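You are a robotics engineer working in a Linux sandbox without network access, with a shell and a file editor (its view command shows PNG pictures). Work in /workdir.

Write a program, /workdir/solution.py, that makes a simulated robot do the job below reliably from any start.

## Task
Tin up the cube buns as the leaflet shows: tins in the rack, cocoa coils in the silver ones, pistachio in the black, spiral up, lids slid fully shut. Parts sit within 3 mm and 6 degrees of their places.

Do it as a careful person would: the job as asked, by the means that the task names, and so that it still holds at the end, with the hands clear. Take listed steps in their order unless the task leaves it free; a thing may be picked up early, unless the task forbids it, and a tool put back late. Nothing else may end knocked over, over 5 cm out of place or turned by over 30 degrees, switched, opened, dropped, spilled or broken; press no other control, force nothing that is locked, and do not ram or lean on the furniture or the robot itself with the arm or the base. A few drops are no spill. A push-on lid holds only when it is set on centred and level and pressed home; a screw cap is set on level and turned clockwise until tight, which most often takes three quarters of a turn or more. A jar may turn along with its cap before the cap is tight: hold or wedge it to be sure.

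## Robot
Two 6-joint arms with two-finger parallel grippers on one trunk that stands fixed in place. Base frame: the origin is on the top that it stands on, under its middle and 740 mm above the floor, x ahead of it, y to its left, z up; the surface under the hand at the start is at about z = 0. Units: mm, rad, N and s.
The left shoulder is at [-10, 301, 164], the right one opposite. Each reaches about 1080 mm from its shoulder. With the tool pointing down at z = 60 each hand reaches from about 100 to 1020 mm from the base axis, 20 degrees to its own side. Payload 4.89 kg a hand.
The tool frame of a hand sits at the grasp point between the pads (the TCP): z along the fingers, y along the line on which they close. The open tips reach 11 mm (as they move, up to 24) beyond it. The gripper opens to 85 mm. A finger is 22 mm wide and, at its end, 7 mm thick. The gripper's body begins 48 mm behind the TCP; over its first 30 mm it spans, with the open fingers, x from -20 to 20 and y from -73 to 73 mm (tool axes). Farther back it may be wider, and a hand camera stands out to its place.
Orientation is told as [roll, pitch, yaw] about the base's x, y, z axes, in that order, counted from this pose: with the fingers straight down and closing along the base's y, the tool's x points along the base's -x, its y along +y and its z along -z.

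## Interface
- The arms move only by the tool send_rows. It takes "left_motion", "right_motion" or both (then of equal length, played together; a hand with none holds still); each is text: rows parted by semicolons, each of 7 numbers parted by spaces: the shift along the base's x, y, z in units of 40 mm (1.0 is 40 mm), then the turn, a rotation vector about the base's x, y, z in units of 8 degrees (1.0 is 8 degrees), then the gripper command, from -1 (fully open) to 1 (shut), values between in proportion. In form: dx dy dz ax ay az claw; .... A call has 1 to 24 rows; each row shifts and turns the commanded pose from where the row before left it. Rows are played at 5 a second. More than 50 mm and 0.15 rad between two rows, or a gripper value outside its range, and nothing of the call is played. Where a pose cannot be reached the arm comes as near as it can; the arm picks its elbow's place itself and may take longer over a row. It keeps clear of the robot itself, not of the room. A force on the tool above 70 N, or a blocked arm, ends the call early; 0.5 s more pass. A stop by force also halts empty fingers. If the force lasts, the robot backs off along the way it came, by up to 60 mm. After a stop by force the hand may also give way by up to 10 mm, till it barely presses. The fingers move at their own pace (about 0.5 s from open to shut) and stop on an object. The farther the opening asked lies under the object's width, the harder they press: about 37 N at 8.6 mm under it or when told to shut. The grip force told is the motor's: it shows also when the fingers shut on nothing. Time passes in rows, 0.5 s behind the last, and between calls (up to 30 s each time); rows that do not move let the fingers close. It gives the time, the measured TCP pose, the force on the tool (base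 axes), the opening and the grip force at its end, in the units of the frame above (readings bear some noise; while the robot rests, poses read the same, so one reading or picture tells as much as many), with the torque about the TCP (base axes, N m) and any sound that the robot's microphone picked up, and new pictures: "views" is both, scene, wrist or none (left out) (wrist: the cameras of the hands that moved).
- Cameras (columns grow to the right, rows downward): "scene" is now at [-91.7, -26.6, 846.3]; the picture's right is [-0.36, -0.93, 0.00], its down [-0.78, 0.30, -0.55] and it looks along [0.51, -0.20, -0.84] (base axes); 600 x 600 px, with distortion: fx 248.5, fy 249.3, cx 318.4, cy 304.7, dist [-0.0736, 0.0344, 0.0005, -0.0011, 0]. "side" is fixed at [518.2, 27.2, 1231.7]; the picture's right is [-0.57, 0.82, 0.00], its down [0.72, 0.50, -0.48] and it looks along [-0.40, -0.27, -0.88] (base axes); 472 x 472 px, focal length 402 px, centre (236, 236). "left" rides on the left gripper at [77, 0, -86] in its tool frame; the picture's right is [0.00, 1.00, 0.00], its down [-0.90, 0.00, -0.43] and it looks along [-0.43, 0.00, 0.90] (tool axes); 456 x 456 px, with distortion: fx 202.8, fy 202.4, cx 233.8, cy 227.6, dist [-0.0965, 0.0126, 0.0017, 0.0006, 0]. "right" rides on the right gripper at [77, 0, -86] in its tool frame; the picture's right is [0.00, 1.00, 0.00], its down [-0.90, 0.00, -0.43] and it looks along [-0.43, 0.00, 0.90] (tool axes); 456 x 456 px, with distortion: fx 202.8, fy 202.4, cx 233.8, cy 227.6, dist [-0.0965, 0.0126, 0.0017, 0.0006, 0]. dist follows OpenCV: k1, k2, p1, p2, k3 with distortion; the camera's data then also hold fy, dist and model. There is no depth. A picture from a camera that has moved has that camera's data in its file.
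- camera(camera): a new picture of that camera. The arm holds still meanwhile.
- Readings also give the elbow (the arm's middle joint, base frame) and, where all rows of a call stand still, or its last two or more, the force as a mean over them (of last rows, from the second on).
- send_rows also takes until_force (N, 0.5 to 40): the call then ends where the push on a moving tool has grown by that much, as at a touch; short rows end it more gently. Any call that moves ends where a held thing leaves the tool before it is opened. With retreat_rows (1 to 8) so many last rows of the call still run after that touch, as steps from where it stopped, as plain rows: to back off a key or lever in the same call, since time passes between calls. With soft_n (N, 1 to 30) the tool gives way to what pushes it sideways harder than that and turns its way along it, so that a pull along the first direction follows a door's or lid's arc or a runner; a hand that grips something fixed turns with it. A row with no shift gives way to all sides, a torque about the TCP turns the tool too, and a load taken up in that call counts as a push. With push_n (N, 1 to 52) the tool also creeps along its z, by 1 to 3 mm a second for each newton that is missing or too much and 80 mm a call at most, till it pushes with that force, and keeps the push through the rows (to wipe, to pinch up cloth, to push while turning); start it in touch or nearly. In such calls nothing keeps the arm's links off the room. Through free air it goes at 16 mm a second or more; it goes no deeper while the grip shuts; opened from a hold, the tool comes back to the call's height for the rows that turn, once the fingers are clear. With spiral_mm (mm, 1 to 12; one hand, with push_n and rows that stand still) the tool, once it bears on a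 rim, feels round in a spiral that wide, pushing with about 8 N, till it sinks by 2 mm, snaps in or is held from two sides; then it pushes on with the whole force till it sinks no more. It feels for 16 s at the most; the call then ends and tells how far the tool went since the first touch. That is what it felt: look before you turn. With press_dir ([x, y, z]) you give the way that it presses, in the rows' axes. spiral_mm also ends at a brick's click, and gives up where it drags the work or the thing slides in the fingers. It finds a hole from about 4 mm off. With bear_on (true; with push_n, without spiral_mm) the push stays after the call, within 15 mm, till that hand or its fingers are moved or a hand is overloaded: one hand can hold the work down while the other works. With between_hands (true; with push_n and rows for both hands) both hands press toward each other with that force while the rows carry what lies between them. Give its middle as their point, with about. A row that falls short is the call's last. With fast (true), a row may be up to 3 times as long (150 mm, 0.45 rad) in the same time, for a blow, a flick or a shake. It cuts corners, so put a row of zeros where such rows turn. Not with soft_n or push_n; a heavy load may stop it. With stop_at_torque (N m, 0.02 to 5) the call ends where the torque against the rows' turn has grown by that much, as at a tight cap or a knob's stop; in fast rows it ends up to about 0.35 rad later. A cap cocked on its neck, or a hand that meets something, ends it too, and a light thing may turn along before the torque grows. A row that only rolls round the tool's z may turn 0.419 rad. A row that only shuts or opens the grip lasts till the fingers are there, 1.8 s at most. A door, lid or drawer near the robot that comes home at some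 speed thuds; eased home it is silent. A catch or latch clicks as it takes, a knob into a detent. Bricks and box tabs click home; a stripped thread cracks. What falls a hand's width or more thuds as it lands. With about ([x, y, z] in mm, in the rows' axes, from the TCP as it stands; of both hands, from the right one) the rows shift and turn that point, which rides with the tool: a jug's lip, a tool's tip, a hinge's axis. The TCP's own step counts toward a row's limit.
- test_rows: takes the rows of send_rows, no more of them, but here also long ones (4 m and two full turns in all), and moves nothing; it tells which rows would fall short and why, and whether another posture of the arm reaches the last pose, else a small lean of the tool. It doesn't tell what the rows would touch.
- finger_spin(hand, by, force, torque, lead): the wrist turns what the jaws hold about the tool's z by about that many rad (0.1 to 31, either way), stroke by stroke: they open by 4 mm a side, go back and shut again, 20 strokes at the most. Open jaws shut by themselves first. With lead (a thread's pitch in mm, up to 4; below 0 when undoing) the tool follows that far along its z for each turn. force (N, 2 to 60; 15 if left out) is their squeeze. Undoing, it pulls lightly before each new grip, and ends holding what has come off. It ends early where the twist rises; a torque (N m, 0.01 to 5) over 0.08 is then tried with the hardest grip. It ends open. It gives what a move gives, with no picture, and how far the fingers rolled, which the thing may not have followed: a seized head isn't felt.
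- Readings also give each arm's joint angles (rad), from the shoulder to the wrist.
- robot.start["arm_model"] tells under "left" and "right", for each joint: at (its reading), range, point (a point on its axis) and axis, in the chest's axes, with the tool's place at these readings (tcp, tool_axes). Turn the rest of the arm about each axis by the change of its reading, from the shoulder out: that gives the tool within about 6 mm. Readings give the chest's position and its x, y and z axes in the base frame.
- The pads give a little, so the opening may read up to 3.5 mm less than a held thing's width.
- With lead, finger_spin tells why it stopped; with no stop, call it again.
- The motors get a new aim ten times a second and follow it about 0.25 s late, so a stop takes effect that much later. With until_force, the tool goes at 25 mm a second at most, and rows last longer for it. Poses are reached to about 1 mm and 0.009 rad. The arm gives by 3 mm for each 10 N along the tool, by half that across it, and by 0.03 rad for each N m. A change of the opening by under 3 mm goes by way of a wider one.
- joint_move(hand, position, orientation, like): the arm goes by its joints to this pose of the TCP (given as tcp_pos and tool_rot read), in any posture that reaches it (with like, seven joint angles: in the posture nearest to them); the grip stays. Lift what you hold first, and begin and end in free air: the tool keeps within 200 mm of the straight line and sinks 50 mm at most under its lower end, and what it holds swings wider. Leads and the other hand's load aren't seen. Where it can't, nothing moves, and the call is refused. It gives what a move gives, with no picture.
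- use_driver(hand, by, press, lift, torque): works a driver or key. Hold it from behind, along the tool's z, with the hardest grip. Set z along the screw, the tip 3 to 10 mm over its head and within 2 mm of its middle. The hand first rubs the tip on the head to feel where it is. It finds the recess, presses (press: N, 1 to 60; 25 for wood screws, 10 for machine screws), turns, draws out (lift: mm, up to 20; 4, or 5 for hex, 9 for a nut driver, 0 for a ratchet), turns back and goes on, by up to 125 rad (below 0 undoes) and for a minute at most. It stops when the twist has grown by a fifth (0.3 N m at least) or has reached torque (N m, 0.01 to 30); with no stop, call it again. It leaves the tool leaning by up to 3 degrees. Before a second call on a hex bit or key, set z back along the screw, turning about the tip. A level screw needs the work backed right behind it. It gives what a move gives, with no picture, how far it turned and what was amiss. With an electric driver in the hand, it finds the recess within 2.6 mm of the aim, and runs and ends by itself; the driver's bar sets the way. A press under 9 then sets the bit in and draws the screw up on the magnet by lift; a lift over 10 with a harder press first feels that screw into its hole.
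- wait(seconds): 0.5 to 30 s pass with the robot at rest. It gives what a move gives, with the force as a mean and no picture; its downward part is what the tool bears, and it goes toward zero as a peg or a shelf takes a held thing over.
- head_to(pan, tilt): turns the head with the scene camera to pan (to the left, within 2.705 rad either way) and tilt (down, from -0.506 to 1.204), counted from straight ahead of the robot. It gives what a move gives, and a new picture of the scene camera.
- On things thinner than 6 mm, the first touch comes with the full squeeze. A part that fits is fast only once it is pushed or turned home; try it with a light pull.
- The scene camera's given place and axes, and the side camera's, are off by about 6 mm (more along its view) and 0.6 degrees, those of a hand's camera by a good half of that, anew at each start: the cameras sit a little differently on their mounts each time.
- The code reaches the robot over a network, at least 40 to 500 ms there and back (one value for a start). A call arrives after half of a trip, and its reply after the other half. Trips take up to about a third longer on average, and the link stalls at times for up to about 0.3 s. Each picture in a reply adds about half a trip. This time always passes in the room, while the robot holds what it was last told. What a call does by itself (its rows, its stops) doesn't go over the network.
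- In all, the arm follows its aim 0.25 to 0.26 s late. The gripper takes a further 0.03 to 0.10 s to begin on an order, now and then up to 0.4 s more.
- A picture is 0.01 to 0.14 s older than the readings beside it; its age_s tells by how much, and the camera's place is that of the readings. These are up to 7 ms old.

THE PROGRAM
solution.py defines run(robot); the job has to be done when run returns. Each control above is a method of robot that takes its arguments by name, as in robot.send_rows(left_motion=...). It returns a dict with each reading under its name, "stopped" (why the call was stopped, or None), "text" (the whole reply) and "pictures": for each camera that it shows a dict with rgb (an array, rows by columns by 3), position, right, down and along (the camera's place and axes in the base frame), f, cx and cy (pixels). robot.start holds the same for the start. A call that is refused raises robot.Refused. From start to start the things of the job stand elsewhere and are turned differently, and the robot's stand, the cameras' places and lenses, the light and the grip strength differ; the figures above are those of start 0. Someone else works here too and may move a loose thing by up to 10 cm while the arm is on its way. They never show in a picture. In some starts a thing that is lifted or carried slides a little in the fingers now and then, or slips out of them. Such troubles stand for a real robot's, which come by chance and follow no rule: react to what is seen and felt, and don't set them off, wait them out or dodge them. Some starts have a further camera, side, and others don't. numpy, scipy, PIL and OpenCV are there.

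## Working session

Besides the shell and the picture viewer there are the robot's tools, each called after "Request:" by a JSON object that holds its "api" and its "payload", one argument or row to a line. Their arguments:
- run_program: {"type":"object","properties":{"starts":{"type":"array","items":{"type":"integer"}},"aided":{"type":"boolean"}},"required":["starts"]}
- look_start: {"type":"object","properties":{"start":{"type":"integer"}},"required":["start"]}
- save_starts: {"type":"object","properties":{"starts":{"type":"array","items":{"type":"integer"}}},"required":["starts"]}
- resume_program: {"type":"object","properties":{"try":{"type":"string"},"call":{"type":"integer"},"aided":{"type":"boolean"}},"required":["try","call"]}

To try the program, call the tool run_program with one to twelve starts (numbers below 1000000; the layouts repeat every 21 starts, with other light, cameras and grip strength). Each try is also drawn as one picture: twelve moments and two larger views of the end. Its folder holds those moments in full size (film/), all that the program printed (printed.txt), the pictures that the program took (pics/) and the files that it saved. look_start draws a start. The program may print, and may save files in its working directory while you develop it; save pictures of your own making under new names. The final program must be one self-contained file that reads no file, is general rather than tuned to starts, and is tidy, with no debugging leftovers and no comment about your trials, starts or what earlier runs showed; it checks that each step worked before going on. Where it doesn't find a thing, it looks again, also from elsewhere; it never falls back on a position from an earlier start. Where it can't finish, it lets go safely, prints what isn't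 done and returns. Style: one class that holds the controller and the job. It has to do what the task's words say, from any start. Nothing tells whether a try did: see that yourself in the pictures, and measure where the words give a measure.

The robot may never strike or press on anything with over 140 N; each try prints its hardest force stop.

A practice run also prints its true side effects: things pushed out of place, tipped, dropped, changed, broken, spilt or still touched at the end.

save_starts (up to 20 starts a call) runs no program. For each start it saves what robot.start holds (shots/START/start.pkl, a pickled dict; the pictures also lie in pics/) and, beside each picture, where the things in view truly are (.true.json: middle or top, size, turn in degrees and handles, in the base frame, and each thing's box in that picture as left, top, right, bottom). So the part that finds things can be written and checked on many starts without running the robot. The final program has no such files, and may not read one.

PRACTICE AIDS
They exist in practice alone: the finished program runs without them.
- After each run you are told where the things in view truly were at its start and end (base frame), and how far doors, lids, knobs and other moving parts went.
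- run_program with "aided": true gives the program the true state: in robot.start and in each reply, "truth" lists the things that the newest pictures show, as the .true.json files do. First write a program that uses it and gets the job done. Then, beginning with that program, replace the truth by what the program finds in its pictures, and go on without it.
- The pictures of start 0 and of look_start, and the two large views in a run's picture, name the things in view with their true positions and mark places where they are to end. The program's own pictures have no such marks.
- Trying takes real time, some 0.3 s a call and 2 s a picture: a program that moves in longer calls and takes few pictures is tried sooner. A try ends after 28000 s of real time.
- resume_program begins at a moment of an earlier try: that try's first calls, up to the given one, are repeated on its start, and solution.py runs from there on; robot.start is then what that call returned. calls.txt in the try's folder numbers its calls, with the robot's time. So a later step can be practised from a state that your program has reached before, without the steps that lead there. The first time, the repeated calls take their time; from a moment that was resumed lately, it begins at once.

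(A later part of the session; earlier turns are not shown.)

```bash
cd /workdir; cat > layouts.py <<'E'
import json,pickle,sys,glob
import numpy as np, cv2
W,H=520,330
def P(x,y): return (int((600-y)*0.38),int((760-x)*0.38))
tiles=[]
for n in range(21):
    im=np.full((H,W,3),255,np.uint8)
    s=pickle.load(open(f'shots/{n}/start.pkl','rb'))
    d=json.load(open(f'shots/{n}/pics/000_scene.true.json'))['things']
    ti=0
    for t in d:
        c=t['centre'];sz=t['size'];a=np.radians(t['yaw'])
        R=np.array([[np.cos(a),-np.sin(a)],[np.sin(a),np.cos(a)]])
        col={'tin rack':(0,0,0),'cube tin':(200,0,0),'cocoa dough coil':(0,50,130),'pistachio dough coil':(0,170,0),'sliding lid':(0,0,255)}.get(t['name'],(150,150,150))
        if 'coil' in t['name']:
            cv2.circle(im,P(*c[:2]),8,col,-1 if t['tilt'] else 1)
        else:
            pts=[P(*(np.array(c[:2])+R@np.array([u*sz[0]/2,v*sz[1]/2]))) for u,v in((1,1),(1,-1),(-1,-1),(-1,1))]
            cv2.polylines(im,[np.array(pts)],True,col,1)
            cv2.line(im,P(*c[:2]),P(*(np.array(c[:2])+R@np.array([sz[0]/2,0]))),col,1)
            if t['name']=='cube tin':
                cv2.putText(im,str(ti),P(*c[:2]),0,0.4,(0,0,0));ti+=1
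    for y in(420,-420): cv2.circle(im,P(60,y),int(75*.38),(100,100,100),2)
    for h in('left','right'): cv2.drawMarker(im,P(*s[h+'_tcp_pos'][:2]),(255,0,255))
    cv2.putText(im,f"{n} {'head' if s.get('head pan, tilt') else ''} {len(s['pictures'])}",(5,20),0,0.6,(0,0,0))
    cv2.rectangle(im,(0,0),(W-1,H-1),(0,0,0))
    tiles.append(im)
cv2.imwrite('lay1.png',np.vstack([np.hstack(tiles[i:i+3]) for i in range(0,12,3)]))
cv2.imwrite('lay2.png',np.vstack([np.hstack(tiles[i:i+3]) for i in range(12,21,3)]))
E
python3 layouts.py; python3 - <<'E'
import json,pickle,collections
import numpy as np
A=collections.defaultdict(list)
for n in range(40):
    s=pickle.load(open(f'/workdir/shots/{n}/start.pkl','rb'))
    d=json.load(open(f'/workdir/shots/{n}/pics/000_scene.true.json'))['things']
    for t in d: A[t['name']].append(t['centre']+[t['yaw'],t['tilt']]+t['size'])
    m=s['arm_model']
    print(n,s['left_tcp_pos'],s['right_tcp_pos'],s.get('head pan, tilt'),m['left']['point'][0],m['right']['point'][0],s['pictures']['scene']['position'],s['pictures']['left']['f'],s['pictures']['left']['dist'][:2],s['pictures']['left']['rgb'].shape, len(d))
for k,v in A.items():
    v=np.array(v);print(k,len(v),v.min(0),v.max(0))
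E
```

```text
0 [560.1, -28.5, 317.2] [272.0, -755.7, 254.6] [-0.37, 0.993] [60.0, 420.0, 0.0] [60.0, -420.0, 0.0] [-91.7 -26.6 846.3] 202.8 [-0.0965  0.0126] (456, 456, 3) 16
1 [561.1, 4.9, 243.1] [401.1, -516.9, 266.2] None [60.0, 420.0, 0.0] [60.0, -420.0, 0.0] [   3.7 1049.9  781.7] 202.8 [-0.0965  0.0126] (456, 456, 3) 16
2 [384.4, -54.6, 315.3] [499.2, -598.0, 323.0] None [60.0, 420.0, 0.0] [60.0, -420.0, 0.0] [ 458.7  543.7 1399.5] 202.8 [-0.0965  0.0126] (456, 456, 3) 15
3 [559.4, 41.8, 313.7] [429.4, -470.9, 239.0] [0.138, 1.073] [60.0, 420.0, 0.0] [60.0, -420.0, 0.0] [-92.4   9.4 839.9] 202.8 [-0.0965  0.0126] (456, 456, 3) 16
4 [474.8, 0.2, 257.9] [348.8, -499.8, 256.1] None [60.0, 420.0, 0.0] [60.0, -420.0, 0.0] [-193.1   40.1 1540.4] 202.8 [-0.0965  0.0126] (456, 456, 3) 16
5 [382.6, -68.6, 289.2] [552.8, -579.0, 276.1] None [60.0, 420.0, 0.0] [60.0, -420.0, 0.0] [ 412.1 1030.6 1039.7] 202.8 [-0.0965  0.0126] (456, 456, 3) 15
6 [474.7, -1.9, 285.1] [142.7, -787.9, 274.6] None [60.0, 420.0, 0.0] [60.0, -420.0, 0.0] [ 484.  1123.   624.3] 202.8 [-0.0965  0.0126] (456, 456, 3) 16
7 [560.7, -19.3, 323.3] [653.3, -281.7, 271.9] [0.077, 1.141] [60.0, 420.0, 0.0] [60.0, -420.0, 0.0] [-97.6   4.8 836.2] 202.8 [-0.0965  0.0126] (456, 456, 3) 15
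8 [387.2, -31.9, 324.6] [173.1, -813.1, 250.5] None [60.0, 420.0, 0.0] [60.0, -420.0, 0.0] [ 438.1 -352.1 1309.2] 202.8 [-0.0965  0.0126] (456, 456, 3) 16
9 [385.3, -49.2, 300.1] [429.2, -519.2, 247.3] None [60.0, 420.0, 0.0] [60.0, -420.0, 0.0] [ 263.   901.2 1381.5] 202.8 [-0.0965  0.0126] (456, 456, 3) 16
10 [474.6, -16.8, 263.0] [405.0, -471.2, 246.5] None [60.0, 420.0, 0.0] [60.0, -420.0, 0.0] [  -7.1 -172.9 1567.4] 202.8 [-0.0965  0.0126] (456, 456, 3) 16
11 [474.4, -13.5, 289.9] [653.5, -282.0, 272.0] None [60.0, 420.0, 0.0] [60.0, -420.0, 0.0] [590.9 969.9 579.6] 202.8 [-0.0965  0.0126] (456, 456, 3) 15
12 [560.4, -25.4, 313.4] [292.5, -767.4, 285.1] None [60.0, 420.0, 0.0] [60.0, -420.0, 0.0] [ 3.7210e+02 -7.0000e-01  1.3445e+03] 202.8 [-0.0965  0.0126] (456, 456, 3) 16
13 [472.3, -47.3, 273.2] [462.4, -491.1, 315.4] None [60.0, 420.0, 0.0] [60.0, -420.0, 0.0] [-85.8 947.6 915.3] 202.8 [-0.0965  0.0126] (456, 456, 3) 15
14 [559.6, -36.5, 318.5] [420.8, -618.0, 302.9] None [60.0, 420.0, 0.0] [60.0, -420.0, 0.0] [ 576.2   18.3 1200.1] 202.8 [-0.0965  0.0126] (456, 456, 3) 15
15 [473.9, -30.3, 276.8] [363.6, -469.3, 297.7] [0.051, 1.168] [60.0, 420.0, 0.0] [60.0, -420.0, 0.0] [-99.5   3.  834.6] 202.8 [-0.0965  0.0126] (456, 456, 3) 16
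16 [469.6, -69.5, 252.8] [477.4, -536.2, 298.4] None [60.0, 420.0, 0.0] [60.0, -420.0, 0.0] [ 181.7 -352.  1544.7] 202.8 [-0.0965  0.0126] (456, 456, 3) 15
17 [385.3, -49.5, 328.8] [393.8, -453.9, 342.0] None [60.0, 420.0, 0.0] [60.0, -420.0, 0.0] [ 238.3 1134.8 1161.5] 202.8 [-0.0965  0.0126] (456, 456, 3) 15
18 [561.1, 1.1, 245.2] [447.1, -393.1, 302.6] None [60.0, 420.0, 0.0] [60.0, -420.0, 0.0] [-568.1 1262.3 1263.2] 202.8 [-0.0965  0.0126] (456, 456, 3) 15
19 [472.4, -48.5, 280.0] [394.5, -549.0, 312.8] None [60.0, 420.0, 0.0] [60.0, -420.0, 0.0] [ 280.4 1130.   978.1] 202.8 [-0.0965  0.0126] (456, 456, 3) 15
20 [560.4, -24.5, 306.4] [501.3, -624.7, 294.5] None [60.0, 420.0, 0.0] [60.0, -420.0, 0.0] [-1160.5  -392.3  1550.8] 202.8 [-0.0965  0.0126] (456, 456, 3) 15
21 [474.9, -11.7, 294.4] [407.6, -461.3, 246.2] None [60.0, 420.0, 0.0] [60.0, -420.0, 0.0] [ 160.   617.1 1510.8] 202.8 [-0.0965  0.0126] (456, 456, 3) 15
22 [385.6, -49.6, 345.6] [416.0, -507.4, 249.1] None [60.0, 420.0, 0.0] [60.0, -420.0, 0.0] [ -63.  1060.6  759. ] 202.8 [-0.0965  0.0126] (456, 456, 3) 16
23 [559.1, -46.1, 308.4] [535.9, -571.8, 318.3] None [60.0, 420.0, 0.0] [60.0, -420.0, 0.0] [ 593.3 1121.4  502. ] 202.8 [-0.0965  0.0126] (456, 456, 3) 15
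24 [561.0, 4.3, 237.9] [572.5, -508.5, 252.4] None [60.0, 420.0, 0.0] [60.0, -420.0, 0.0] [ 125.7 1294.7 1086.3] 202.8 [-0.0965  0.0126] (456, 456, 3) 15
25 [474.2, -22.6, 278.3] [451.8, -486.0, 258.0] None [60.0, 420.0, 0.0] [60.0, -420.0, 0.0] [ 251.1  557.1 1069.4] 202.8 [-0.0965  0.0126] (456, 456, 3) 15
26 [383.3, -64.7, 289.7] [439.9, -487.9, 305.7] None [60.0, 420.0, 0.0] [60.0, -420.0, 0.0] [  80.4  561.6 1143.7] 202.8 [-0.0965  0.0126] (456, 456, 3) 15
27 [473.6, -32.8, 291.3] [397.2, -443.8, 309.0] None [60.0, 420.0, 0.0] [60.0, -420.0, 0.0] [457.1 739.6 526.4] 202.8 [-0.0965  0.0126] (456, 456, 3) 15
28 [471.7, -53.2, 275.2] [653.3, -282.0, 272.0] [0.075, 1.14] [60.0, 420.0, 0.0] [60.0, -420.0, 0.0] [-97.4   4.7 836.3] 202.8 [-0.0965  0.0126] (456, 456, 3) 15
29 [472.6, -43.6, 257.4] [176.3, -816.8, 326.7] None [60.0, 420.0, 0.0] [60.0, -420.0, 0.0] [ 530.5   63.7 1517. ] 202.8 [-0.0965  0.0126] (456, 456, 3) 16
30 [383.7, -59.6, 324.3] [441.6, -580.5, 314.1] None [60.0, 420.0, 0.0] [60.0, -420.0, 0.0] [196.7 949.  793.1] 202.8 [-0.0965  0.0126] (456, 456, 3) 16
31 [387.7, -24.9, 344.7] [411.7, -463.4, 316.0] None [60.0, 420.0, 0.0] [60.0, -420.0, 0.0] [-229.6 1358.7 1076.8] 202.8 [-0.0965  0.0126] (456, 456, 3) 16
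32 [474.2, -22.0, 265.6] [653.6, -281.9, 265.1] [0.112, 1.185] [60.0, 420.0, 0.0] [60.0, -420.0, 0.0] [-101.2    6.5  833.6] 202.8 [-0.0965  0.0126] (456, 456, 3) 15
33 [385.1, -51.1, 329.0] [484.4, -571.7, 346.9] None [60.0, 420.0, 0.0] [60.0, -420.0, 0.0] [ 544.9  -21.4 1199.5] 202.8 [-0.0965  0.0126] (456, 456, 3) 15
34 [560.4, -27.2, 325.1] [469.9, -583.4, 262.8] [-0.009, 1.045] [60.0, 420.0, 0.0] [60.0, -420.0, 0.0] [-8.660e+01 -6.000e-01  8.361e+02] 202.8 [-0.0965  0.0126] (456, 456, 3) 16
35 [473.0, -39.0, 277.5] [407.4, -560.3, 313.1] None [60.0, 420.0, 0.0] [60.0, -420.0, 0.0] [ 279.3 1106.6  891.1] 202.8 [-0.0965  0.0126] (456, 456, 3) 15
36 [474.6, -13.9, 281.1] [416.8, -438.4, 247.3] None [60.0, 420.0, 0.0] [60.0, -420.0, 0.0] [-138.8 1357.2  958.7] 202.8 [-0.0965  0.0126] (456, 456, 3) 16
37 [561.1, -1.2, 244.7] [491.4, -531.4, 246.6] None [60.0, 420.0, 0.0] [60.0, -420.0, 0.0] [-448.2 1328.3 1125.4] 202.8 [-0.0965  0.0126] (456, 456, 3) 15
38 [466.6, -87.7, 273.7] [424.1, -636.2, 314.7] None [60.0, 420.0, 0.0] [60.0, -420.0, 0.0] [ 448.4  174.6 1283. ] 202.8 [-0.0965  0.0126] (456, 456, 3) 16
39 [558.7, 49.7, 280.8] [607.8, -465.7, 308.9] None [60.0, 420.0, 0.0] [60.0, -420.0, 0.0] [ 283.3 1010.4  764.5] 202.8 [-0.0965  0.0126] (456, 456, 3) 15
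tin rack 40 [ 129. -373.   15.  -91.    0.  360.   94.   29.] [270. 130.  15. -85.   0. 360.  94.  29.]
cube tin 160 [  39. -229.   28. -166.    0.   64.   56.   56.] [531. 477.  28. 176.   0.  64.  56.  56.]
cocoa dough coil 80 [  78. -496.   14. -175.    0.   43.   43.   28.] [534. 403.  22. 165.  19.  43.  43.  28.]
sliding lid 160 [  33. -718.   13. -176.    0.   70.   63.   25.] [529.  53.  13. 176.   0.  70.  63.  25.]
pistachio dough coil 80 [  -1. -554.   14. -173.    0.   43.   43.   27.] [469. 336.  22. 145.  19.  43.  43.  27.]
leaflet 39 [ 542. -280.  133.  -95.    0.  420.  193.  265.] [631. 139. 133. -80.   0. 420. 193. 265.]
brownie pack 16 [  146. -1085.     9.    -4.     0.   120.    50.    18.] [ 146. -635.    9.   -4.    0.  120.   50.   18.]
pastry board 38 [ 326. -231.    4.  -97.    0.  300.   80.    8.] [420. 151.   4. -73.   0. 300.  80.   8.]
drying board 2 [406. 165.  10. -90.   0. 120. 110.  19.] [406. 165.  10. -90.   0. 120. 110.  19.]
docker frame 2 [ 406.  172.   24. -180.   90.   86.   30.  158.] [ 406.  172.   24. -180.   90.   86.   30.  158.]
```

View /workdir/lay1.png

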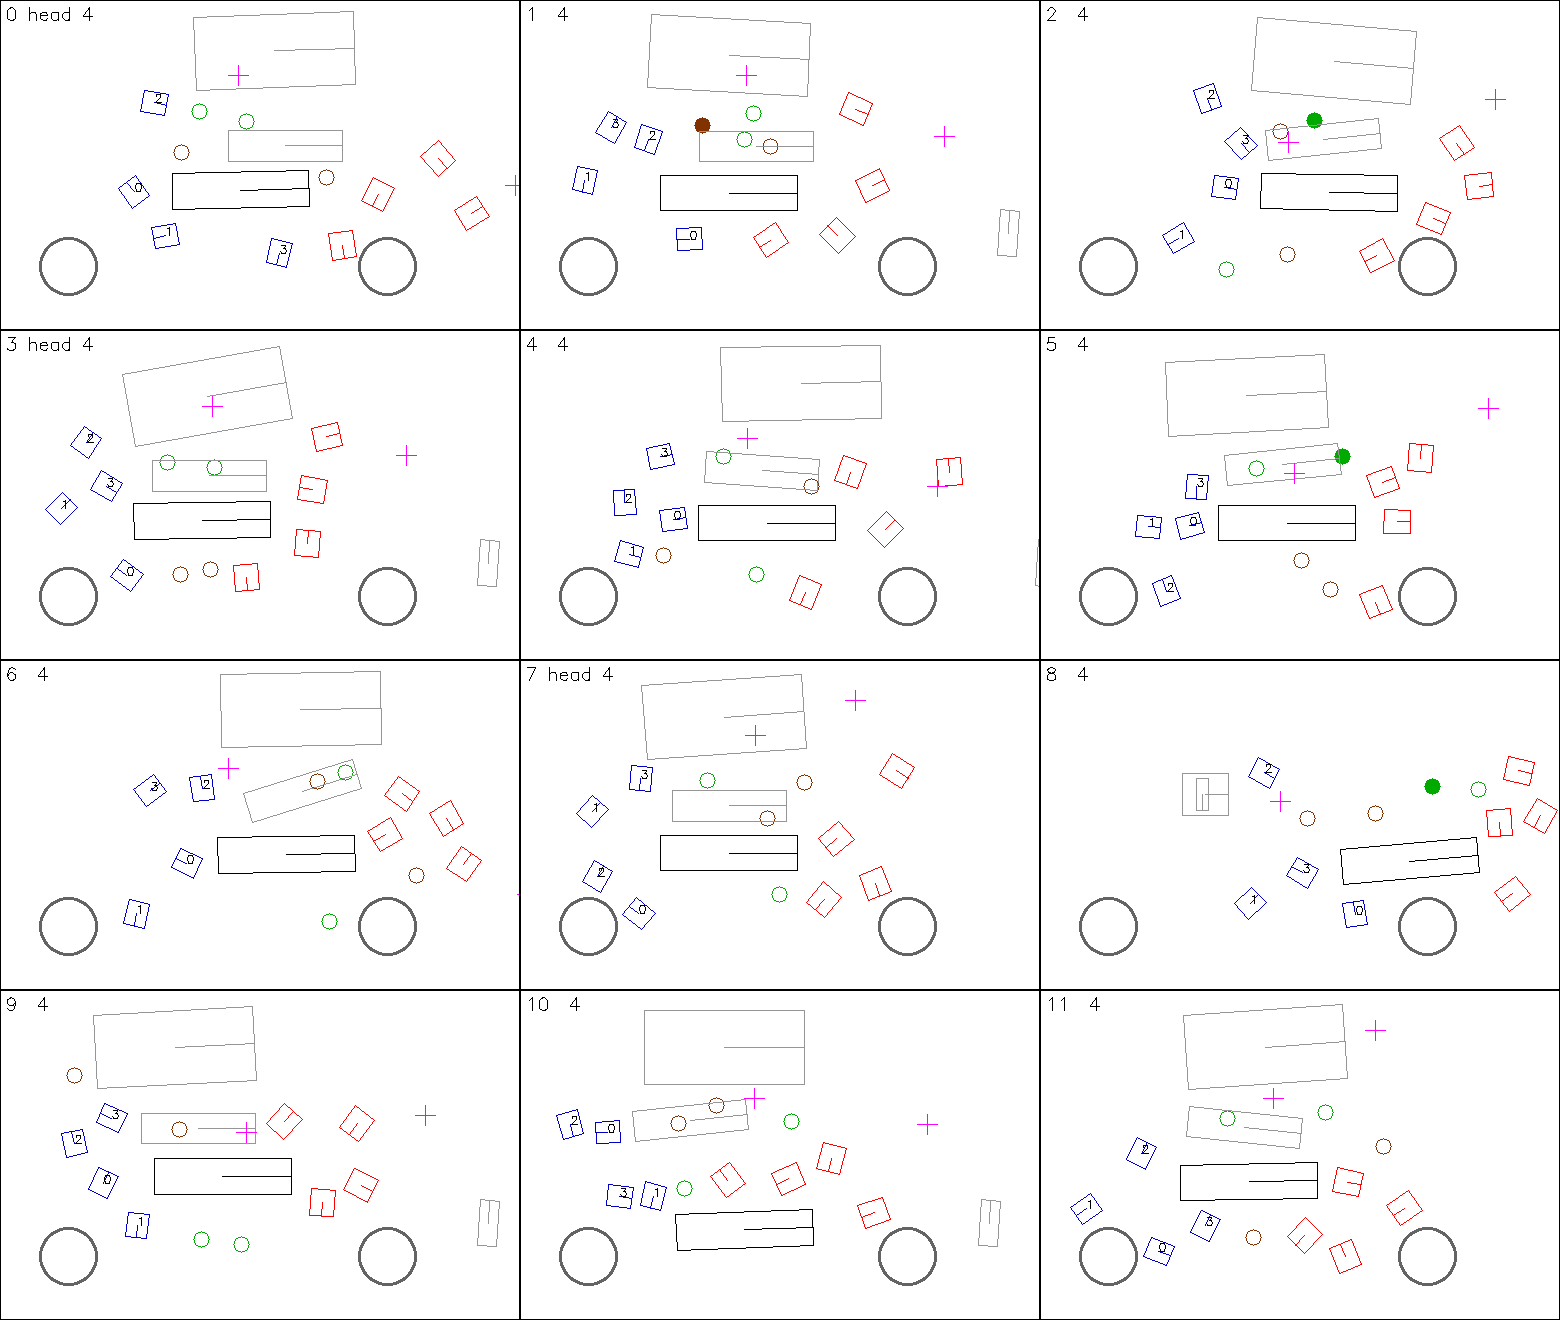

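View /workdir/lay2.png

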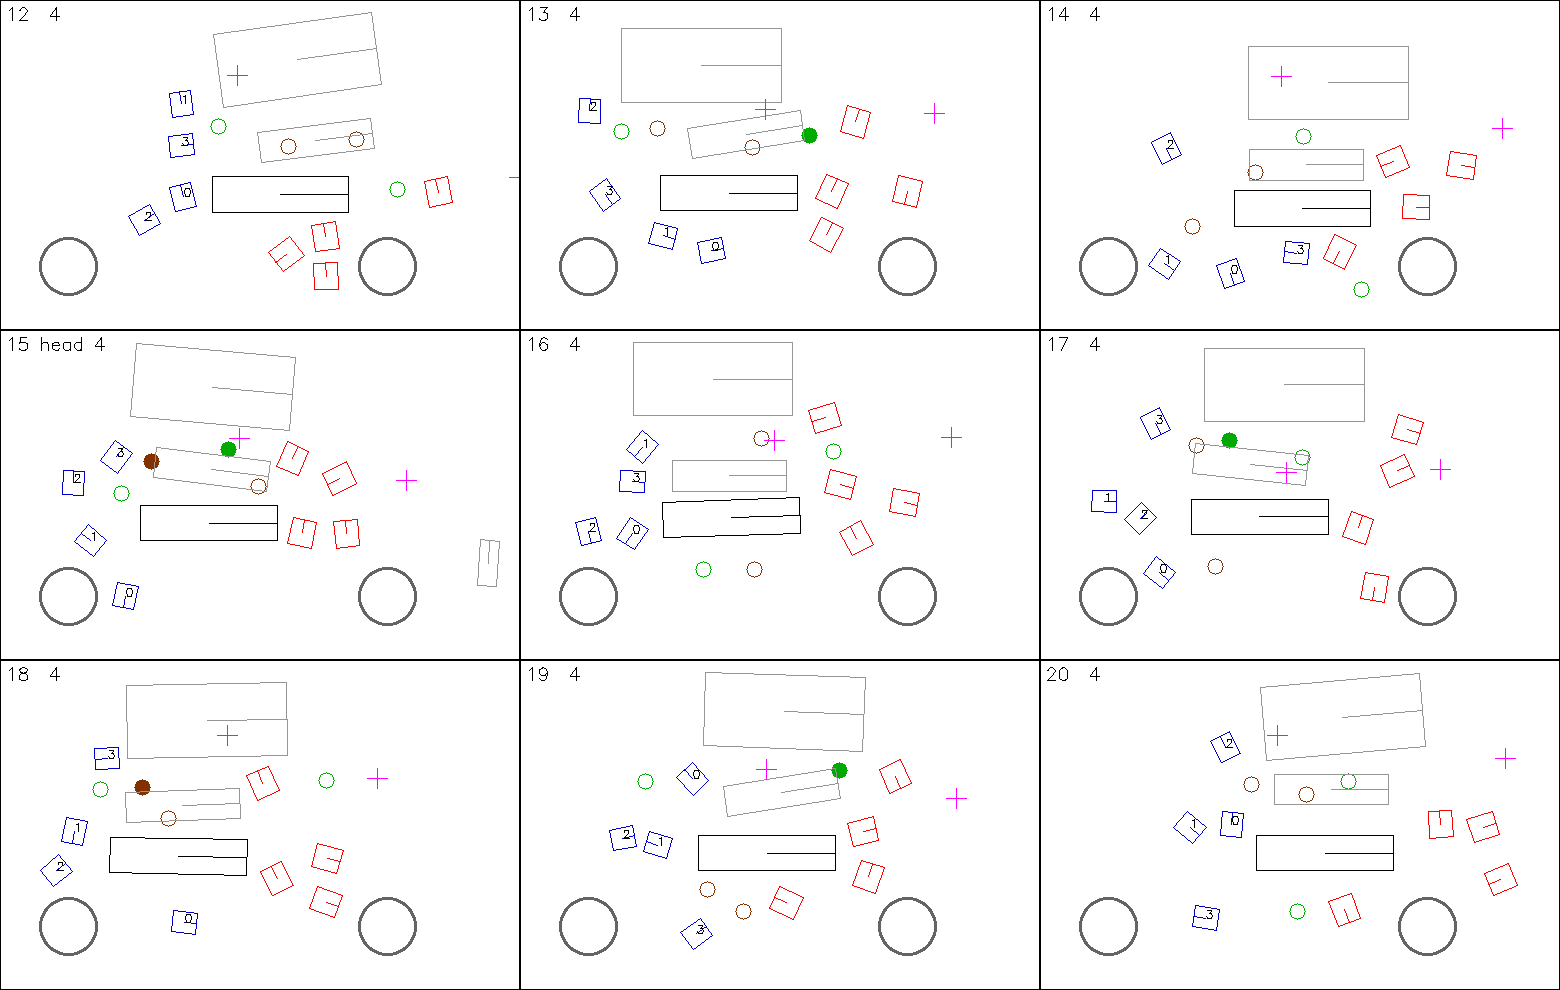

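```bash
cd /workdir; cat > devlib.py <<'E'
import numpy as np, cv2, json, pickle
from scipy.spatial.transform import Rotation as Rot
R0=np.diag([-1.,1.,-1.])
def rpy(r,p,y): return Rot.from_euler('xyz',[r,p,y]).as_matrix()@R0
def ori(yaw,pitch=0,roll=0): return rpy(np.radians(roll),np.radians(pitch),np.radians(yaw))
class Dev:
    def __init__(s,robot):
        s.r=robot; s.last=robot.start; s.grip={'left':-1,'right':-1}; s.n=0
    def pose(s,h): return np.array(s.last[h+'_tcp_pos'],float), rpy(*s.last[h+'_tool_rot'])
    def move(s,h,p=None,R=None,grip=None,step=45,rstep=0.14,tail=0,**kw):
        p0,R0_=s.pose(h)
        p=p0 if p is None else np.array(p,float); R=R0_ if R is None else R
        if grip is not None: s.grip[h]=grip
        d=p-p0; w=Rot.from_matrix(R@R0_.T).as_rotvec()
        n=int(max(1,np.ceil(np.linalg.norm(d)/step),np.ceil(np.linalg.norm(w)/rstep)))
        row=' '.join(f'{v:.5f}' for v in [*(d/n/40),*(np.degrees(w)/n/8),s.grip[h]])
        rows=[row]*n+[f'0 0 0 0 0 0 {s.grip[h]}']*tail
        while rows:
            s.last=s.r.send_rows(**{h+'_motion':';'.join(rows[:24])},**kw); rows=rows[24:]
            if s.last['stopped']: break
        q,Rq=s.pose(h)
        print(f"t={s.last['time']} {h} -> {p.round(1)} at {q} err {np.linalg.norm(q-p):.1f} rot {np.degrees(Rot.from_matrix(R@Rq.T).magnitude()):.1f} F {s.last[h+'_contact_force']} w {s.last[h+'_gripper_width']} q {s.last[h+'_joint angles']} stop {s.last['stopped']}")
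        return s.last
    def cam(s,h,name=None):
        r=s.r.camera(camera=h); pic=r['pictures'][h]
        if name: pickle.dump(dict(pic=pic,reply={k:v for k,v in r.items() if k!='pictures'},last={k:v for k,v in s.last.items() if k!='pictures'}),open(name+'.pkl','wb'))
        return pic
    def look(s,h,target,dist,yaw,elev,name=None):
        # camera looks at target from dist; elev = angle of the view from straight down (deg), towards yaw
        R=ori(yaw,pitch=-(elev-25.47))
        along=R@np.array([-0.43,0,0.9028])
        p=np.array(target)-along*dist-R@np.array([77,0,-86])
        s.move(h,p,R); return s.cam(h,name)
E
cat > solution.py <<'E'
import sys; sys.path.insert(0,'/workdir')
from devlib import *
def run(robot):
    d=Dev(robot)
    print(robot.start.get('truth'))
    d.move('left',[400,-100,330],ori(0))
    print(d.last['text'])
    print(list(d.last))
    d.look('left',[626,-123,150],260,0,55,'leaf0')
    d.look('left',[626,-20,190],170,0,55,'leaf1')
    d.look('left',[626,-220,190],170,0,55,'leaf2')
    d.look('left',[580,-20,90],190,0,50,'leaf3')
    d.look('left',[580,-220,90],190,0,50,'leaf4')
    d.look('left',[260,-34,15],260,0,10,'rack0')
    d.look('left',[260,50,15],170,0,25,'rack1')
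    d.look('left',[260,-100,15],170,0,25,'rack2')
    d.look('left',[489,193,40],170,0,25,'tin0')
    d.move('left',[450,300,300],ori(0))
    d.look('right',[342,-553,10],160,0,25,'lid0')
    d.look('right',[342,-553,10],160,-48,35,'lid1')
    d.look('right',[342,-553,10],160,42,35,'lid2')
E
```

```text
(no output)
```

Request:
{"api": "run_program", "payload": {
  "starts": [0],
  "aided": true
}}

```text
start 0: the program ran to its end; ended at 27 s after 26 calls; force stops 0; side effects: none; picture: runs/004_start0/film.png
truly, at the start (base frame, mm): tin rack middle [260.0, -34.0, 15.0], turned -89.0 degrees; cube tin middle [255.0, 247.0, 28.0], turned 37.0 degrees; cocoa dough coil middle [292.0, -258.0, 14.0], turned -11.0 degrees; sliding lid middle [115.0, -301.0, 13.0], turned -171.0 degrees; cube tin middle [139.0, 164.0, 28.0], turned 101.0 degrees; pistachio dough coil middle [440.0, -49.0, 14.0], turned -109.0 degrees; sliding lid middle [198.0, -641.0, 13.0], turned -59.0 degrees; cube tin middle [489.0, 193.0, 28.0], turned -101.0 degrees; cocoa dough coil middle [360.0, 122.0, 14.0], turned -55.0 degrees; sliding lid middle [342.0, -553.0, 13.0], turned -138.0 degrees; cube tin middle [94.0, -135.0, 28.0], turned 167.0 degrees; pistachio dough coil middle [467.0, 75.0, 14.0], turned -133.0 degrees; sliding lid middle [248.0, -395.0, 13.0], turned 153.0 degrees; leaflet middle [626.0, -123.0, 133.0], turned -88.0 degrees; brownie pack middle [146.0, -885.0, 9.0], turned -4.0 degrees; pastry board middle [376.0, -150.0, 4.0], turned -90.0 degrees
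truly, at the end (base frame, mm): tin rack middle [260.0, -34.0, 15.0], turned -89.0 degrees; cube tin middle [255.0, 247.0, 28.0], turned 37.0 degrees; cocoa dough coil middle [292.0, -258.0, 14.0], turned -11.0 degrees; sliding lid middle [115.0, -301.0, 13.0], turned -171.0 degrees; cube tin middle [139.0, 164.0, 28.0], turned 101.0 degrees; pistachio dough coil middle [440.0, -49.0, 14.0], turned -109.0 degrees; sliding lid middle [198.0, -641.0, 13.0], turned -59.0 degrees; cube tin middle [489.0, 193.0, 28.0], turned -101.0 degrees; cocoa dough coil middle [360.0, 122.0, 14.0], turned -55.0 degrees; sliding lid middle [342.0, -553.0, 13.0], turned -138.0 degrees; cube tin middle [94.0, -135.0, 28.0], turned 167.0 degrees; pistachio dough coil middle [467.0, 75.0, 14.0], turned -133.0 degrees; sliding lid middle [248.0, -395.0, 13.0], turned 153.0 degrees; docker frame middle [406.0, 372.0, 24.0], turned -180.0 degrees; drying board middle [406.0, 365.0, 10.0], turned -90.0 degrees; docker handle middle [264.0, 376.0, 12.0], turned -87.0 degrees
orce', 'left_moment', 'left_gripper_width', 'left_grip_force', 'left_joint angles', 'left_elbow', 'right_tcp_pos', 'right_tool_rot', 'right_contact_force', 'right_moment', 'right_gripper_width', 'right_grip_force', 'right_joint angles', 'right_elbow', "left joints allow a turn about the tool's z of", 'chest position', 'chest axes', 'head pan, tilt', 'truth', 'pictures']
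t=2.8 left -> [ 522.4 -123.   262.3] at [ 522.3 -123.1  261.7] err 0.6 rot 0.6 F [0.3, -0.1, 0.6] w 84.9 q [0.794, 0.393, 0.0, 1.489, 2.253, 1.923, 0.723] stop None
t=4.2 left -> [596.1 -20.  250.6] at [597.8 -19.8 250.3] err 1.7 rot 0.3 F [-0.5, -0.1, 0.6] w 84.9 q [0.588, 0.332, 0.0, 1.628, 2.405, 1.847, 0.522] stop None
t=5.8 left -> [ 596.1 -220.   250.6] at [ 594.5 -220.   250.8] err 1.6 rot 0.3 F [-0.5, 0.0, -0.1] w 84.9 q [0.82, 0.693, 0.0, 1.047, 2.108, 1.943, 0.747] stop None
t=7.6 left -> [540.2 -20.  165.9] at [540.4 -19.7 166.5] err 0.7 rot 0.5 F [0.3, -0.1, 0.1] w 84.9 q [0.625, 0.34, 0.0, 1.805, 2.505, 1.815, 0.588] stop None
t=10.0 left -> [ 540.2 -220.   165.9] at [ 541.5 -220.4  166.1] err 1.4 rot 0.2 F [-0.2, 0.0, 0.2] w 84.9 q [0.852, 0.686, 0.0, 1.236, 2.211, 1.885, 0.805] stop None
t=13.0 left -> [266.1 -34.  167.6] at [267.1 -35.1 165.9] err 2.3 rot 0.2 F [-0.5, 0.4, 0.8] w 84.9 q [0.778, 0.14, 0.0, 1.868, 1.817, 1.386, 0.757] stop None
t=14.3 left -> [264.5  50.   82.4] at [263.1  50.9  83.3] err 1.8 rot 0.3 F [0.1, 0.0, -0.3] w 84.9 q [0.74, 0.024, 0.0, 2.281, 2.295, 1.566, 0.742] stop None
t=15.9 left -> [ 264.5 -100.    82.4] at [ 264.4 -100.6   82.1] err 0.7 rot 0.2 F [-0.2, 1.1, -0.1] w 84.9 q [0.951, 0.323, 0.0, 1.916, 2.238, 1.564, 0.953] stop None
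t=18.3 left -> [493.5 193.  107.4] at [494.5 194.1 107. ] err 1.6 rot 0.6 F [-0.6, -0.3, -0.1] w 84.9 q [0.197, 0.141, 0.0, 2.072, 2.199, 1.562, 0.197] stop None
t=20.0 left -> [450. 300. 300.] at [449.  298.4 300.1] err 1.9 rot 0.6 F [-0.6, 0.1, 0.7] w 84.9 q [-0.03, -0.255, 0.0, 1.913, 1.665, 1.574, -0.031] stop None
t=21.9 right -> [ 350.7 -553.    68.4] at [ 351.  -551.1   68.2] err 1.9 rot 0.4 F [0.3, -0.6, 0.2] w 85.2 q [-0.845, -0.222, 0.0, 2.545, 2.314, 1.583, -0.845] stop None
t=24.0 right -> [ 340.9 -551.8   69. ] at [ 340.7 -552.8   69. ] err 1.0 rot 0.4 F [-0.2, 0.8, -0.6] w 85.2 q [-0.902, -0.34, 0.0, 2.686, 2.517, 1.555, -0.065] stop None
t=27.1 right -> [ 340.8 -554.1   69. ] at [ 341.3 -555.4   69. ] err 1.4 rot 0.4 F [0.4, -0.2, -0.9] w 85.2 q [-1.035, -0.3, 0.0, 2.59, 2.253, 1.41, -1.775] stop None
```

```bash
cd /workdir; ls runs/004_start0 runs/004_start0/pics; cat runs/004_start0/printed.txt | cut -c1-400 | head -40; cat runs/004_start0/calls.txt | cut -c1-200 | head; cat > show.py <<'E'
import sys,cv2,pickle,numpy as np
def load(f):
    if f.endswith('.pkl'): return pickle.load(open(f,'rb'))['pic']['rgb'][:,:,::-1].copy()
    return cv2.imread(f)
out=sys.argv[1]; sc=float(sys.argv[2]); cols=int(sys.argv[3]); fs=sys.argv[4:]
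ims=[]
for f in fs:
    crop=None;flip=False
    if f.endswith('!'): flip=True; f=f[:-1]
    if '@' in f: f,c=f.split('@'); crop=list(map(int,c.split(',')))
    im=load(f)
    if crop: im=im[crop[1]:crop[3],crop[0]:crop[2]]
    if flip: im=im[::-1,::-1]
    im=cv2.resize(im,None,fx=sc,fy=sc,interpolation=cv2.INTER_CUBIC)
    cv2.putText(im,f.split('/')[-1],(3,14),0,0.45,(255,0,255))
    ims.append(im)
H=max(i.shape[0] for i in ims);W=max(i.shape[1] for i in ims)
ims=[cv2.copyMakeBorder(i,0,H-i.shape[0],0,W-i.shape[1],0) for i in ims]
while len(ims)%cols: ims.append(np.zeros_like(ims[0]))
cv2.imwrite(out,np.vstack([np.hstack(ims[i:i+cols]) for i in range(0,len(ims),cols)]))
E
R=runs/004_start0; python3 show.py v.png 1.7 2 $R/leaf1.pkl! $R/leaf2.pkl! $R/leaf3.pkl! $R/leaf4.pkl!
```

```text
runs/004_start0:
calls.txt
film
film.png
leaf0.pkl
leaf1.pkl
leaf2.pkl
leaf3.pkl
leaf4.pkl
lid0.pkl
lid1.pkl
lid2.pkl
pics
printed.txt
rack0.pkl
rack1.pkl
rack2.pkl
solution.py
tin0.pkl

runs/004_start0/pics:
000_left.json
000_left.png
000_right.json
000_right.png
000_scene.json
000_scene.png
000_side.json
000_side.png
003_left.json
003_left.png
005_left.json
005_left.png
008_left.json
008_left.png
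010_left.json
010_left.png
012_left.json
012_left.png
015_left.json
015_left.png
017_left.json
017_left.png
019_left.json
019_left.png
022_left.json
022_left.png
025_right.json
025_right.png
028_right.json
028_right.png
030_right.json
030_right.png
[{'name': 'tin rack', 'centre': [260.0, -34.0, 15.0], 'size': [360.0, 94.0, 29.0], 'yaw': -89.0, 'tilt': 0, 'foot_top_z': [0.0, 29.0]}, {'name': 'cube tin', 'centre': [255.0, 247.0, 28.0], 'size': [64.0, 56.0, 56.0], 'yaw': 37.0, 'tilt': 0, 'foot_top_z': [0.0, 56.0]}, {'name': 'cocoa dough coil', 'centre': [292.0, -258.0, 14.0], 'size': [43.0, 43.0, 28.0], 'yaw': -11.0, 'tilt': 0, 'foot_top_z': [0
t=1.4 left -> [ 400. -100.  330.] at [ 399.2 -100.   331.1] err 1.4 rot 0.2 F [-0.8, 0.4, -0.3] w 84.9 q [0.777, 0.271, 0.0, 1.3, 1.574, 1.574, 0.778] stop None
time: 1.4
left_tcp_pos: [399.2, -100.0, 331.1]
left_tool_rot: [0.002, -0.003, 0.002]
left_contact_force: [-0.8, 0.4, -0.3]
left_moment: [0.04, 0.01, -0.02]
left_gripper_width: 84.9
left_grip_force: 0.0
left_joint angles: [0.777, 0.271, 0.0, 1.3, 1.574, 1.574, 0.778]
left_elbow: [134.9, 334.1, 572.4]
right_tcp_pos: [271.8, -755.8, 254.5]
right_tool_rot: [0.0, 0.0, 0.0]
right_contact_force: [0.6, -0.2, -0.9]
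right_moment: [-0.04, -0.01, 0.02]
right_gripper_width: 85.2
right_grip_force: 0.0
right_joint angles: [-1.353, -0.264, 0.0, 2.033, 1.77, 1.571, -1.353]
right_elbow: [44.6, -312.0, 573.2]
left joints allow a turn about the tool's z of: [3.84, -2.269]
chest position: [-0.0, -0.1, 164.0]
chest axes: [[1.0, 0.0, 0.0], [0.0, 1.0, 0.0], [0.0, 0.0, 1.0]]
head pan, tilt: [-0.37, 0.993]
['stopped', 'text', 'time', 'left_tcp_pos', 'left_tool_rot', 'left_contact_force', 'left_moment', 'left_gripper_width', 'left_grip_force', 'left_joint angles', 'left_elbow', 'right_tcp_pos', 'right_tool_rot', 'right_contact_force', 'right_moment', 'right_gripper_width', 'right_grip_force', 'right_joint angles', 'right_elbow', "left joints allow a turn about the tool's z of", 'chest position', 'che
t=2.8 left -> [ 522.4 -123.   262.3] at [ 522.3 -123.1  261.7] err 0.6 rot 0.6 F [0.3, -0.1, 0.6] w 84.9 q [0.794, 0.393, 0.0, 1.489, 2.253, 1.923, 0.723] stop None
t=4.2 left -> [596.1 -20.  250.6] at [597.8 -19.8 250.3] err 1.7 rot 0.3 F [-0.5, -0.1, 0.6] w 84.9 q [0.588, 0.332, 0.0, 1.628, 2.405, 1.847, 0.522] stop None
t=5.8 left -> [ 596.1 -220.   250.6] at [ 594.5 -220.   250.8] err 1.6 rot 0.3 F [-0.5, 0.0, -0.1] w 84.9 q [0.82, 0.693, 0.0, 1.047, 2.108, 1.943, 0.747] stop None
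t=7.6 left -> [540.2 -20.  165.9] at [540.4 -19.7 166.5] err 0.7 rot 0.5 F [0.3, -0.1, 0.1] w 84.9 q [0.625, 0.34, 0.0, 1.805, 2.505, 1.815, 0.588] stop None
t=10.0 left -> [ 540.2 -220.   165.9] at [ 541.5 -220.4  166.1] err 1.4 rot 0.2 F [-0.2, 0.0, 0.2] w 84.9 q [0.852, 0.686, 0.0, 1.236, 2.211, 1.885, 0.805] stop None
t=13.0 left -> [266.1 -34.  167.6] at [267.1 -35.1 165.9] err 2.3 rot 0.2 F [-0.5, 0.4, 0.8] w 84.9 q [0.778, 0.14, 0.0, 1.868, 1.817, 1.386, 0.757] stop None
t=14.3 left -> [264.5  50.   82.4] at [263.1  50.9  83.3] err 1.8 rot 0.3 F [0.1, 0.0, -0.3] w 84.9 q [0.74, 0.024, 0.0, 2.281, 2.295, 1.566, 0.742] stop None
t=15.9 left -> [ 264.5 -100.    82.4] at [ 264.4 -100.6   82.1] err 0.7 rot 0.2 F [-0.2, 1.1, -0.1] w 84.9 q [0.951, 0.323, 0.0, 1.916, 2.238, 1.564, 0.953] stop None
t=18.3 left -> [493.5 193.  107.4] at [494.5 194.1 107. ] err 1.6 rot 0.6 F [-0.6, -0.3, -0.1] w 84.9 q [0.197, 0.141, 0.0, 2.072, 2.199, 1.562, 0.197] stop None
t=20.0 left -> [450. 300. 300.] at [449.  298.4 300.1] err 1.9 rot 0.6 F [-0.6, 0.1, 0.7] w 84.9 q [-0.03, -0.255, 0.0, 1.913, 1.665, 1.574, -0.031] stop None
t=21.9 right -> [ 350.7 -553.    68.4] at [ 351.  -551.1   68.2] err 1.9 rot 0.4 F [0.3, -0.6, 0.2] w 85.2 q [-0.845, -0.222, 0.0, 2.545, 2.314, 1.583, -0.845] stop None
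t=24.0 right -> [ 340.9 -551.8   69. ] at [ 340.7 -552.8   69. ] err 1.0 rot 0.4 F [-0.2, 0.8, -0.6] w 85.2 q [-0.902, -0.34, 0.0, 2.686, 2.517, 1.555, -0.065] stop None
t=27.1 right -> [ 340.8 -554.1   69. ] at [ 341.3 -555.4   69. ] err 1.4 rot 0.4 F [0.4, -0.2, -0.9] w 85.2 q [-1.035, -0.3, 0.0, 2.59, 2.253, 1.41, -1.775] stop None
1 1.4 s send_rows
2 2.8 s send_rows
3 2.8 s camera
4 4.2 s send_rows
5 4.2 s camera
6 5.8 s send_rows
7 5.9 s camera
8 7.6 s send_rows
9 7.7 s camera
10 10.0 s send_rows
```

View /workdir/v.png

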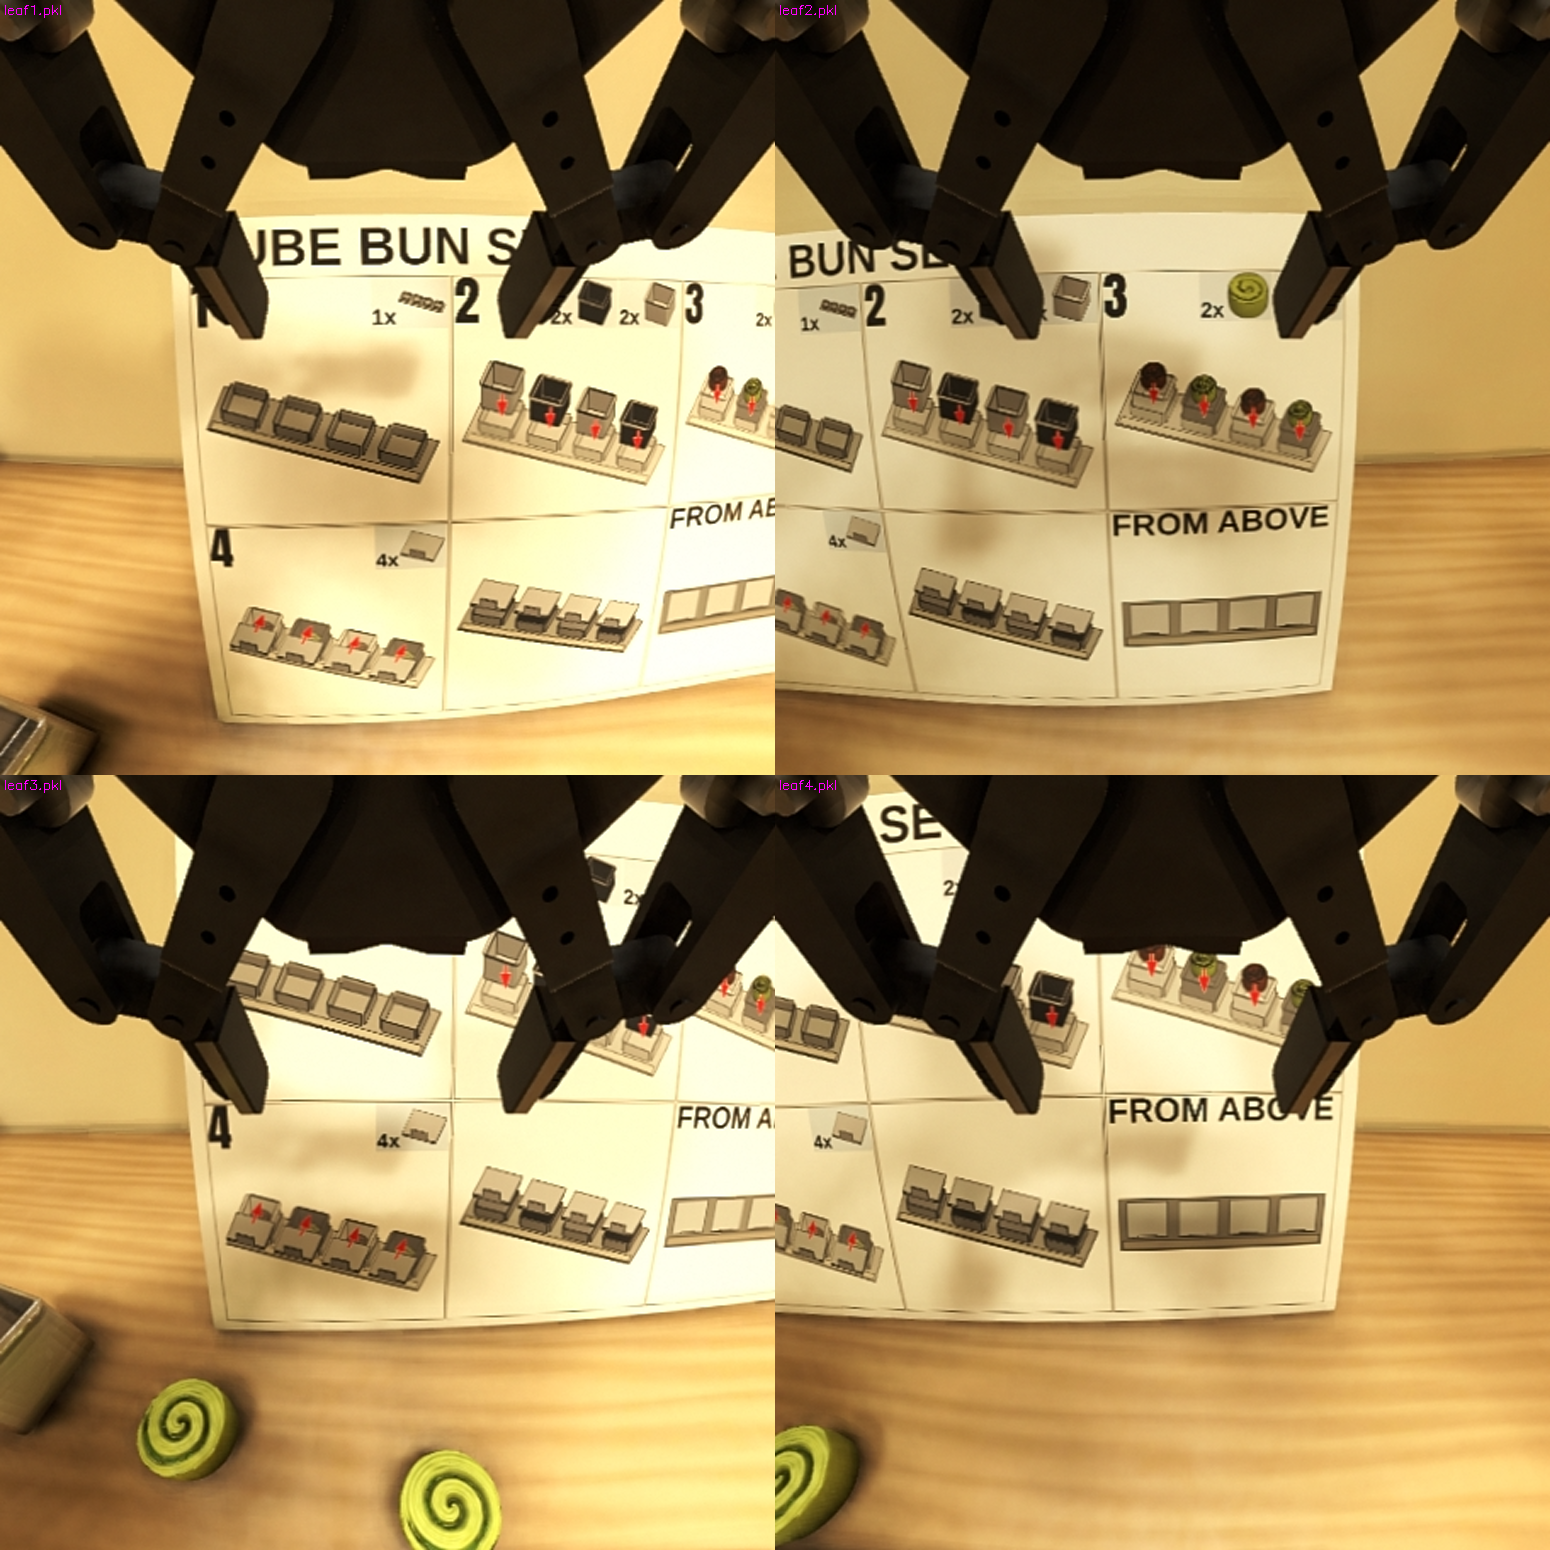

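```bash
cd /workdir; R=runs/004_start0; python3 show.py v.png 1.7 2 $R/rack0.pkl! $R/rack1.pkl! $R/rack2.pkl! $R/tin0.pkl!; python3 show.py v2.png 3.5 2 $R/lid0.pkl@130,120,330,320! $R/lid1.pkl@130,120,330,320! $R/lid2.pkl@130,120,330,320! $R/tin0.pkl@130,120,330,320!; python3 show.py v3.png 5 2 $R/leaf3.pkl@190,120,340,270! $R/leaf3.pkl@60,130,210,280! $R/leaf4.pkl@120,130,270,280! $R/leaf1.pkl@60,160,210,310!
```

```text
(no output)
```

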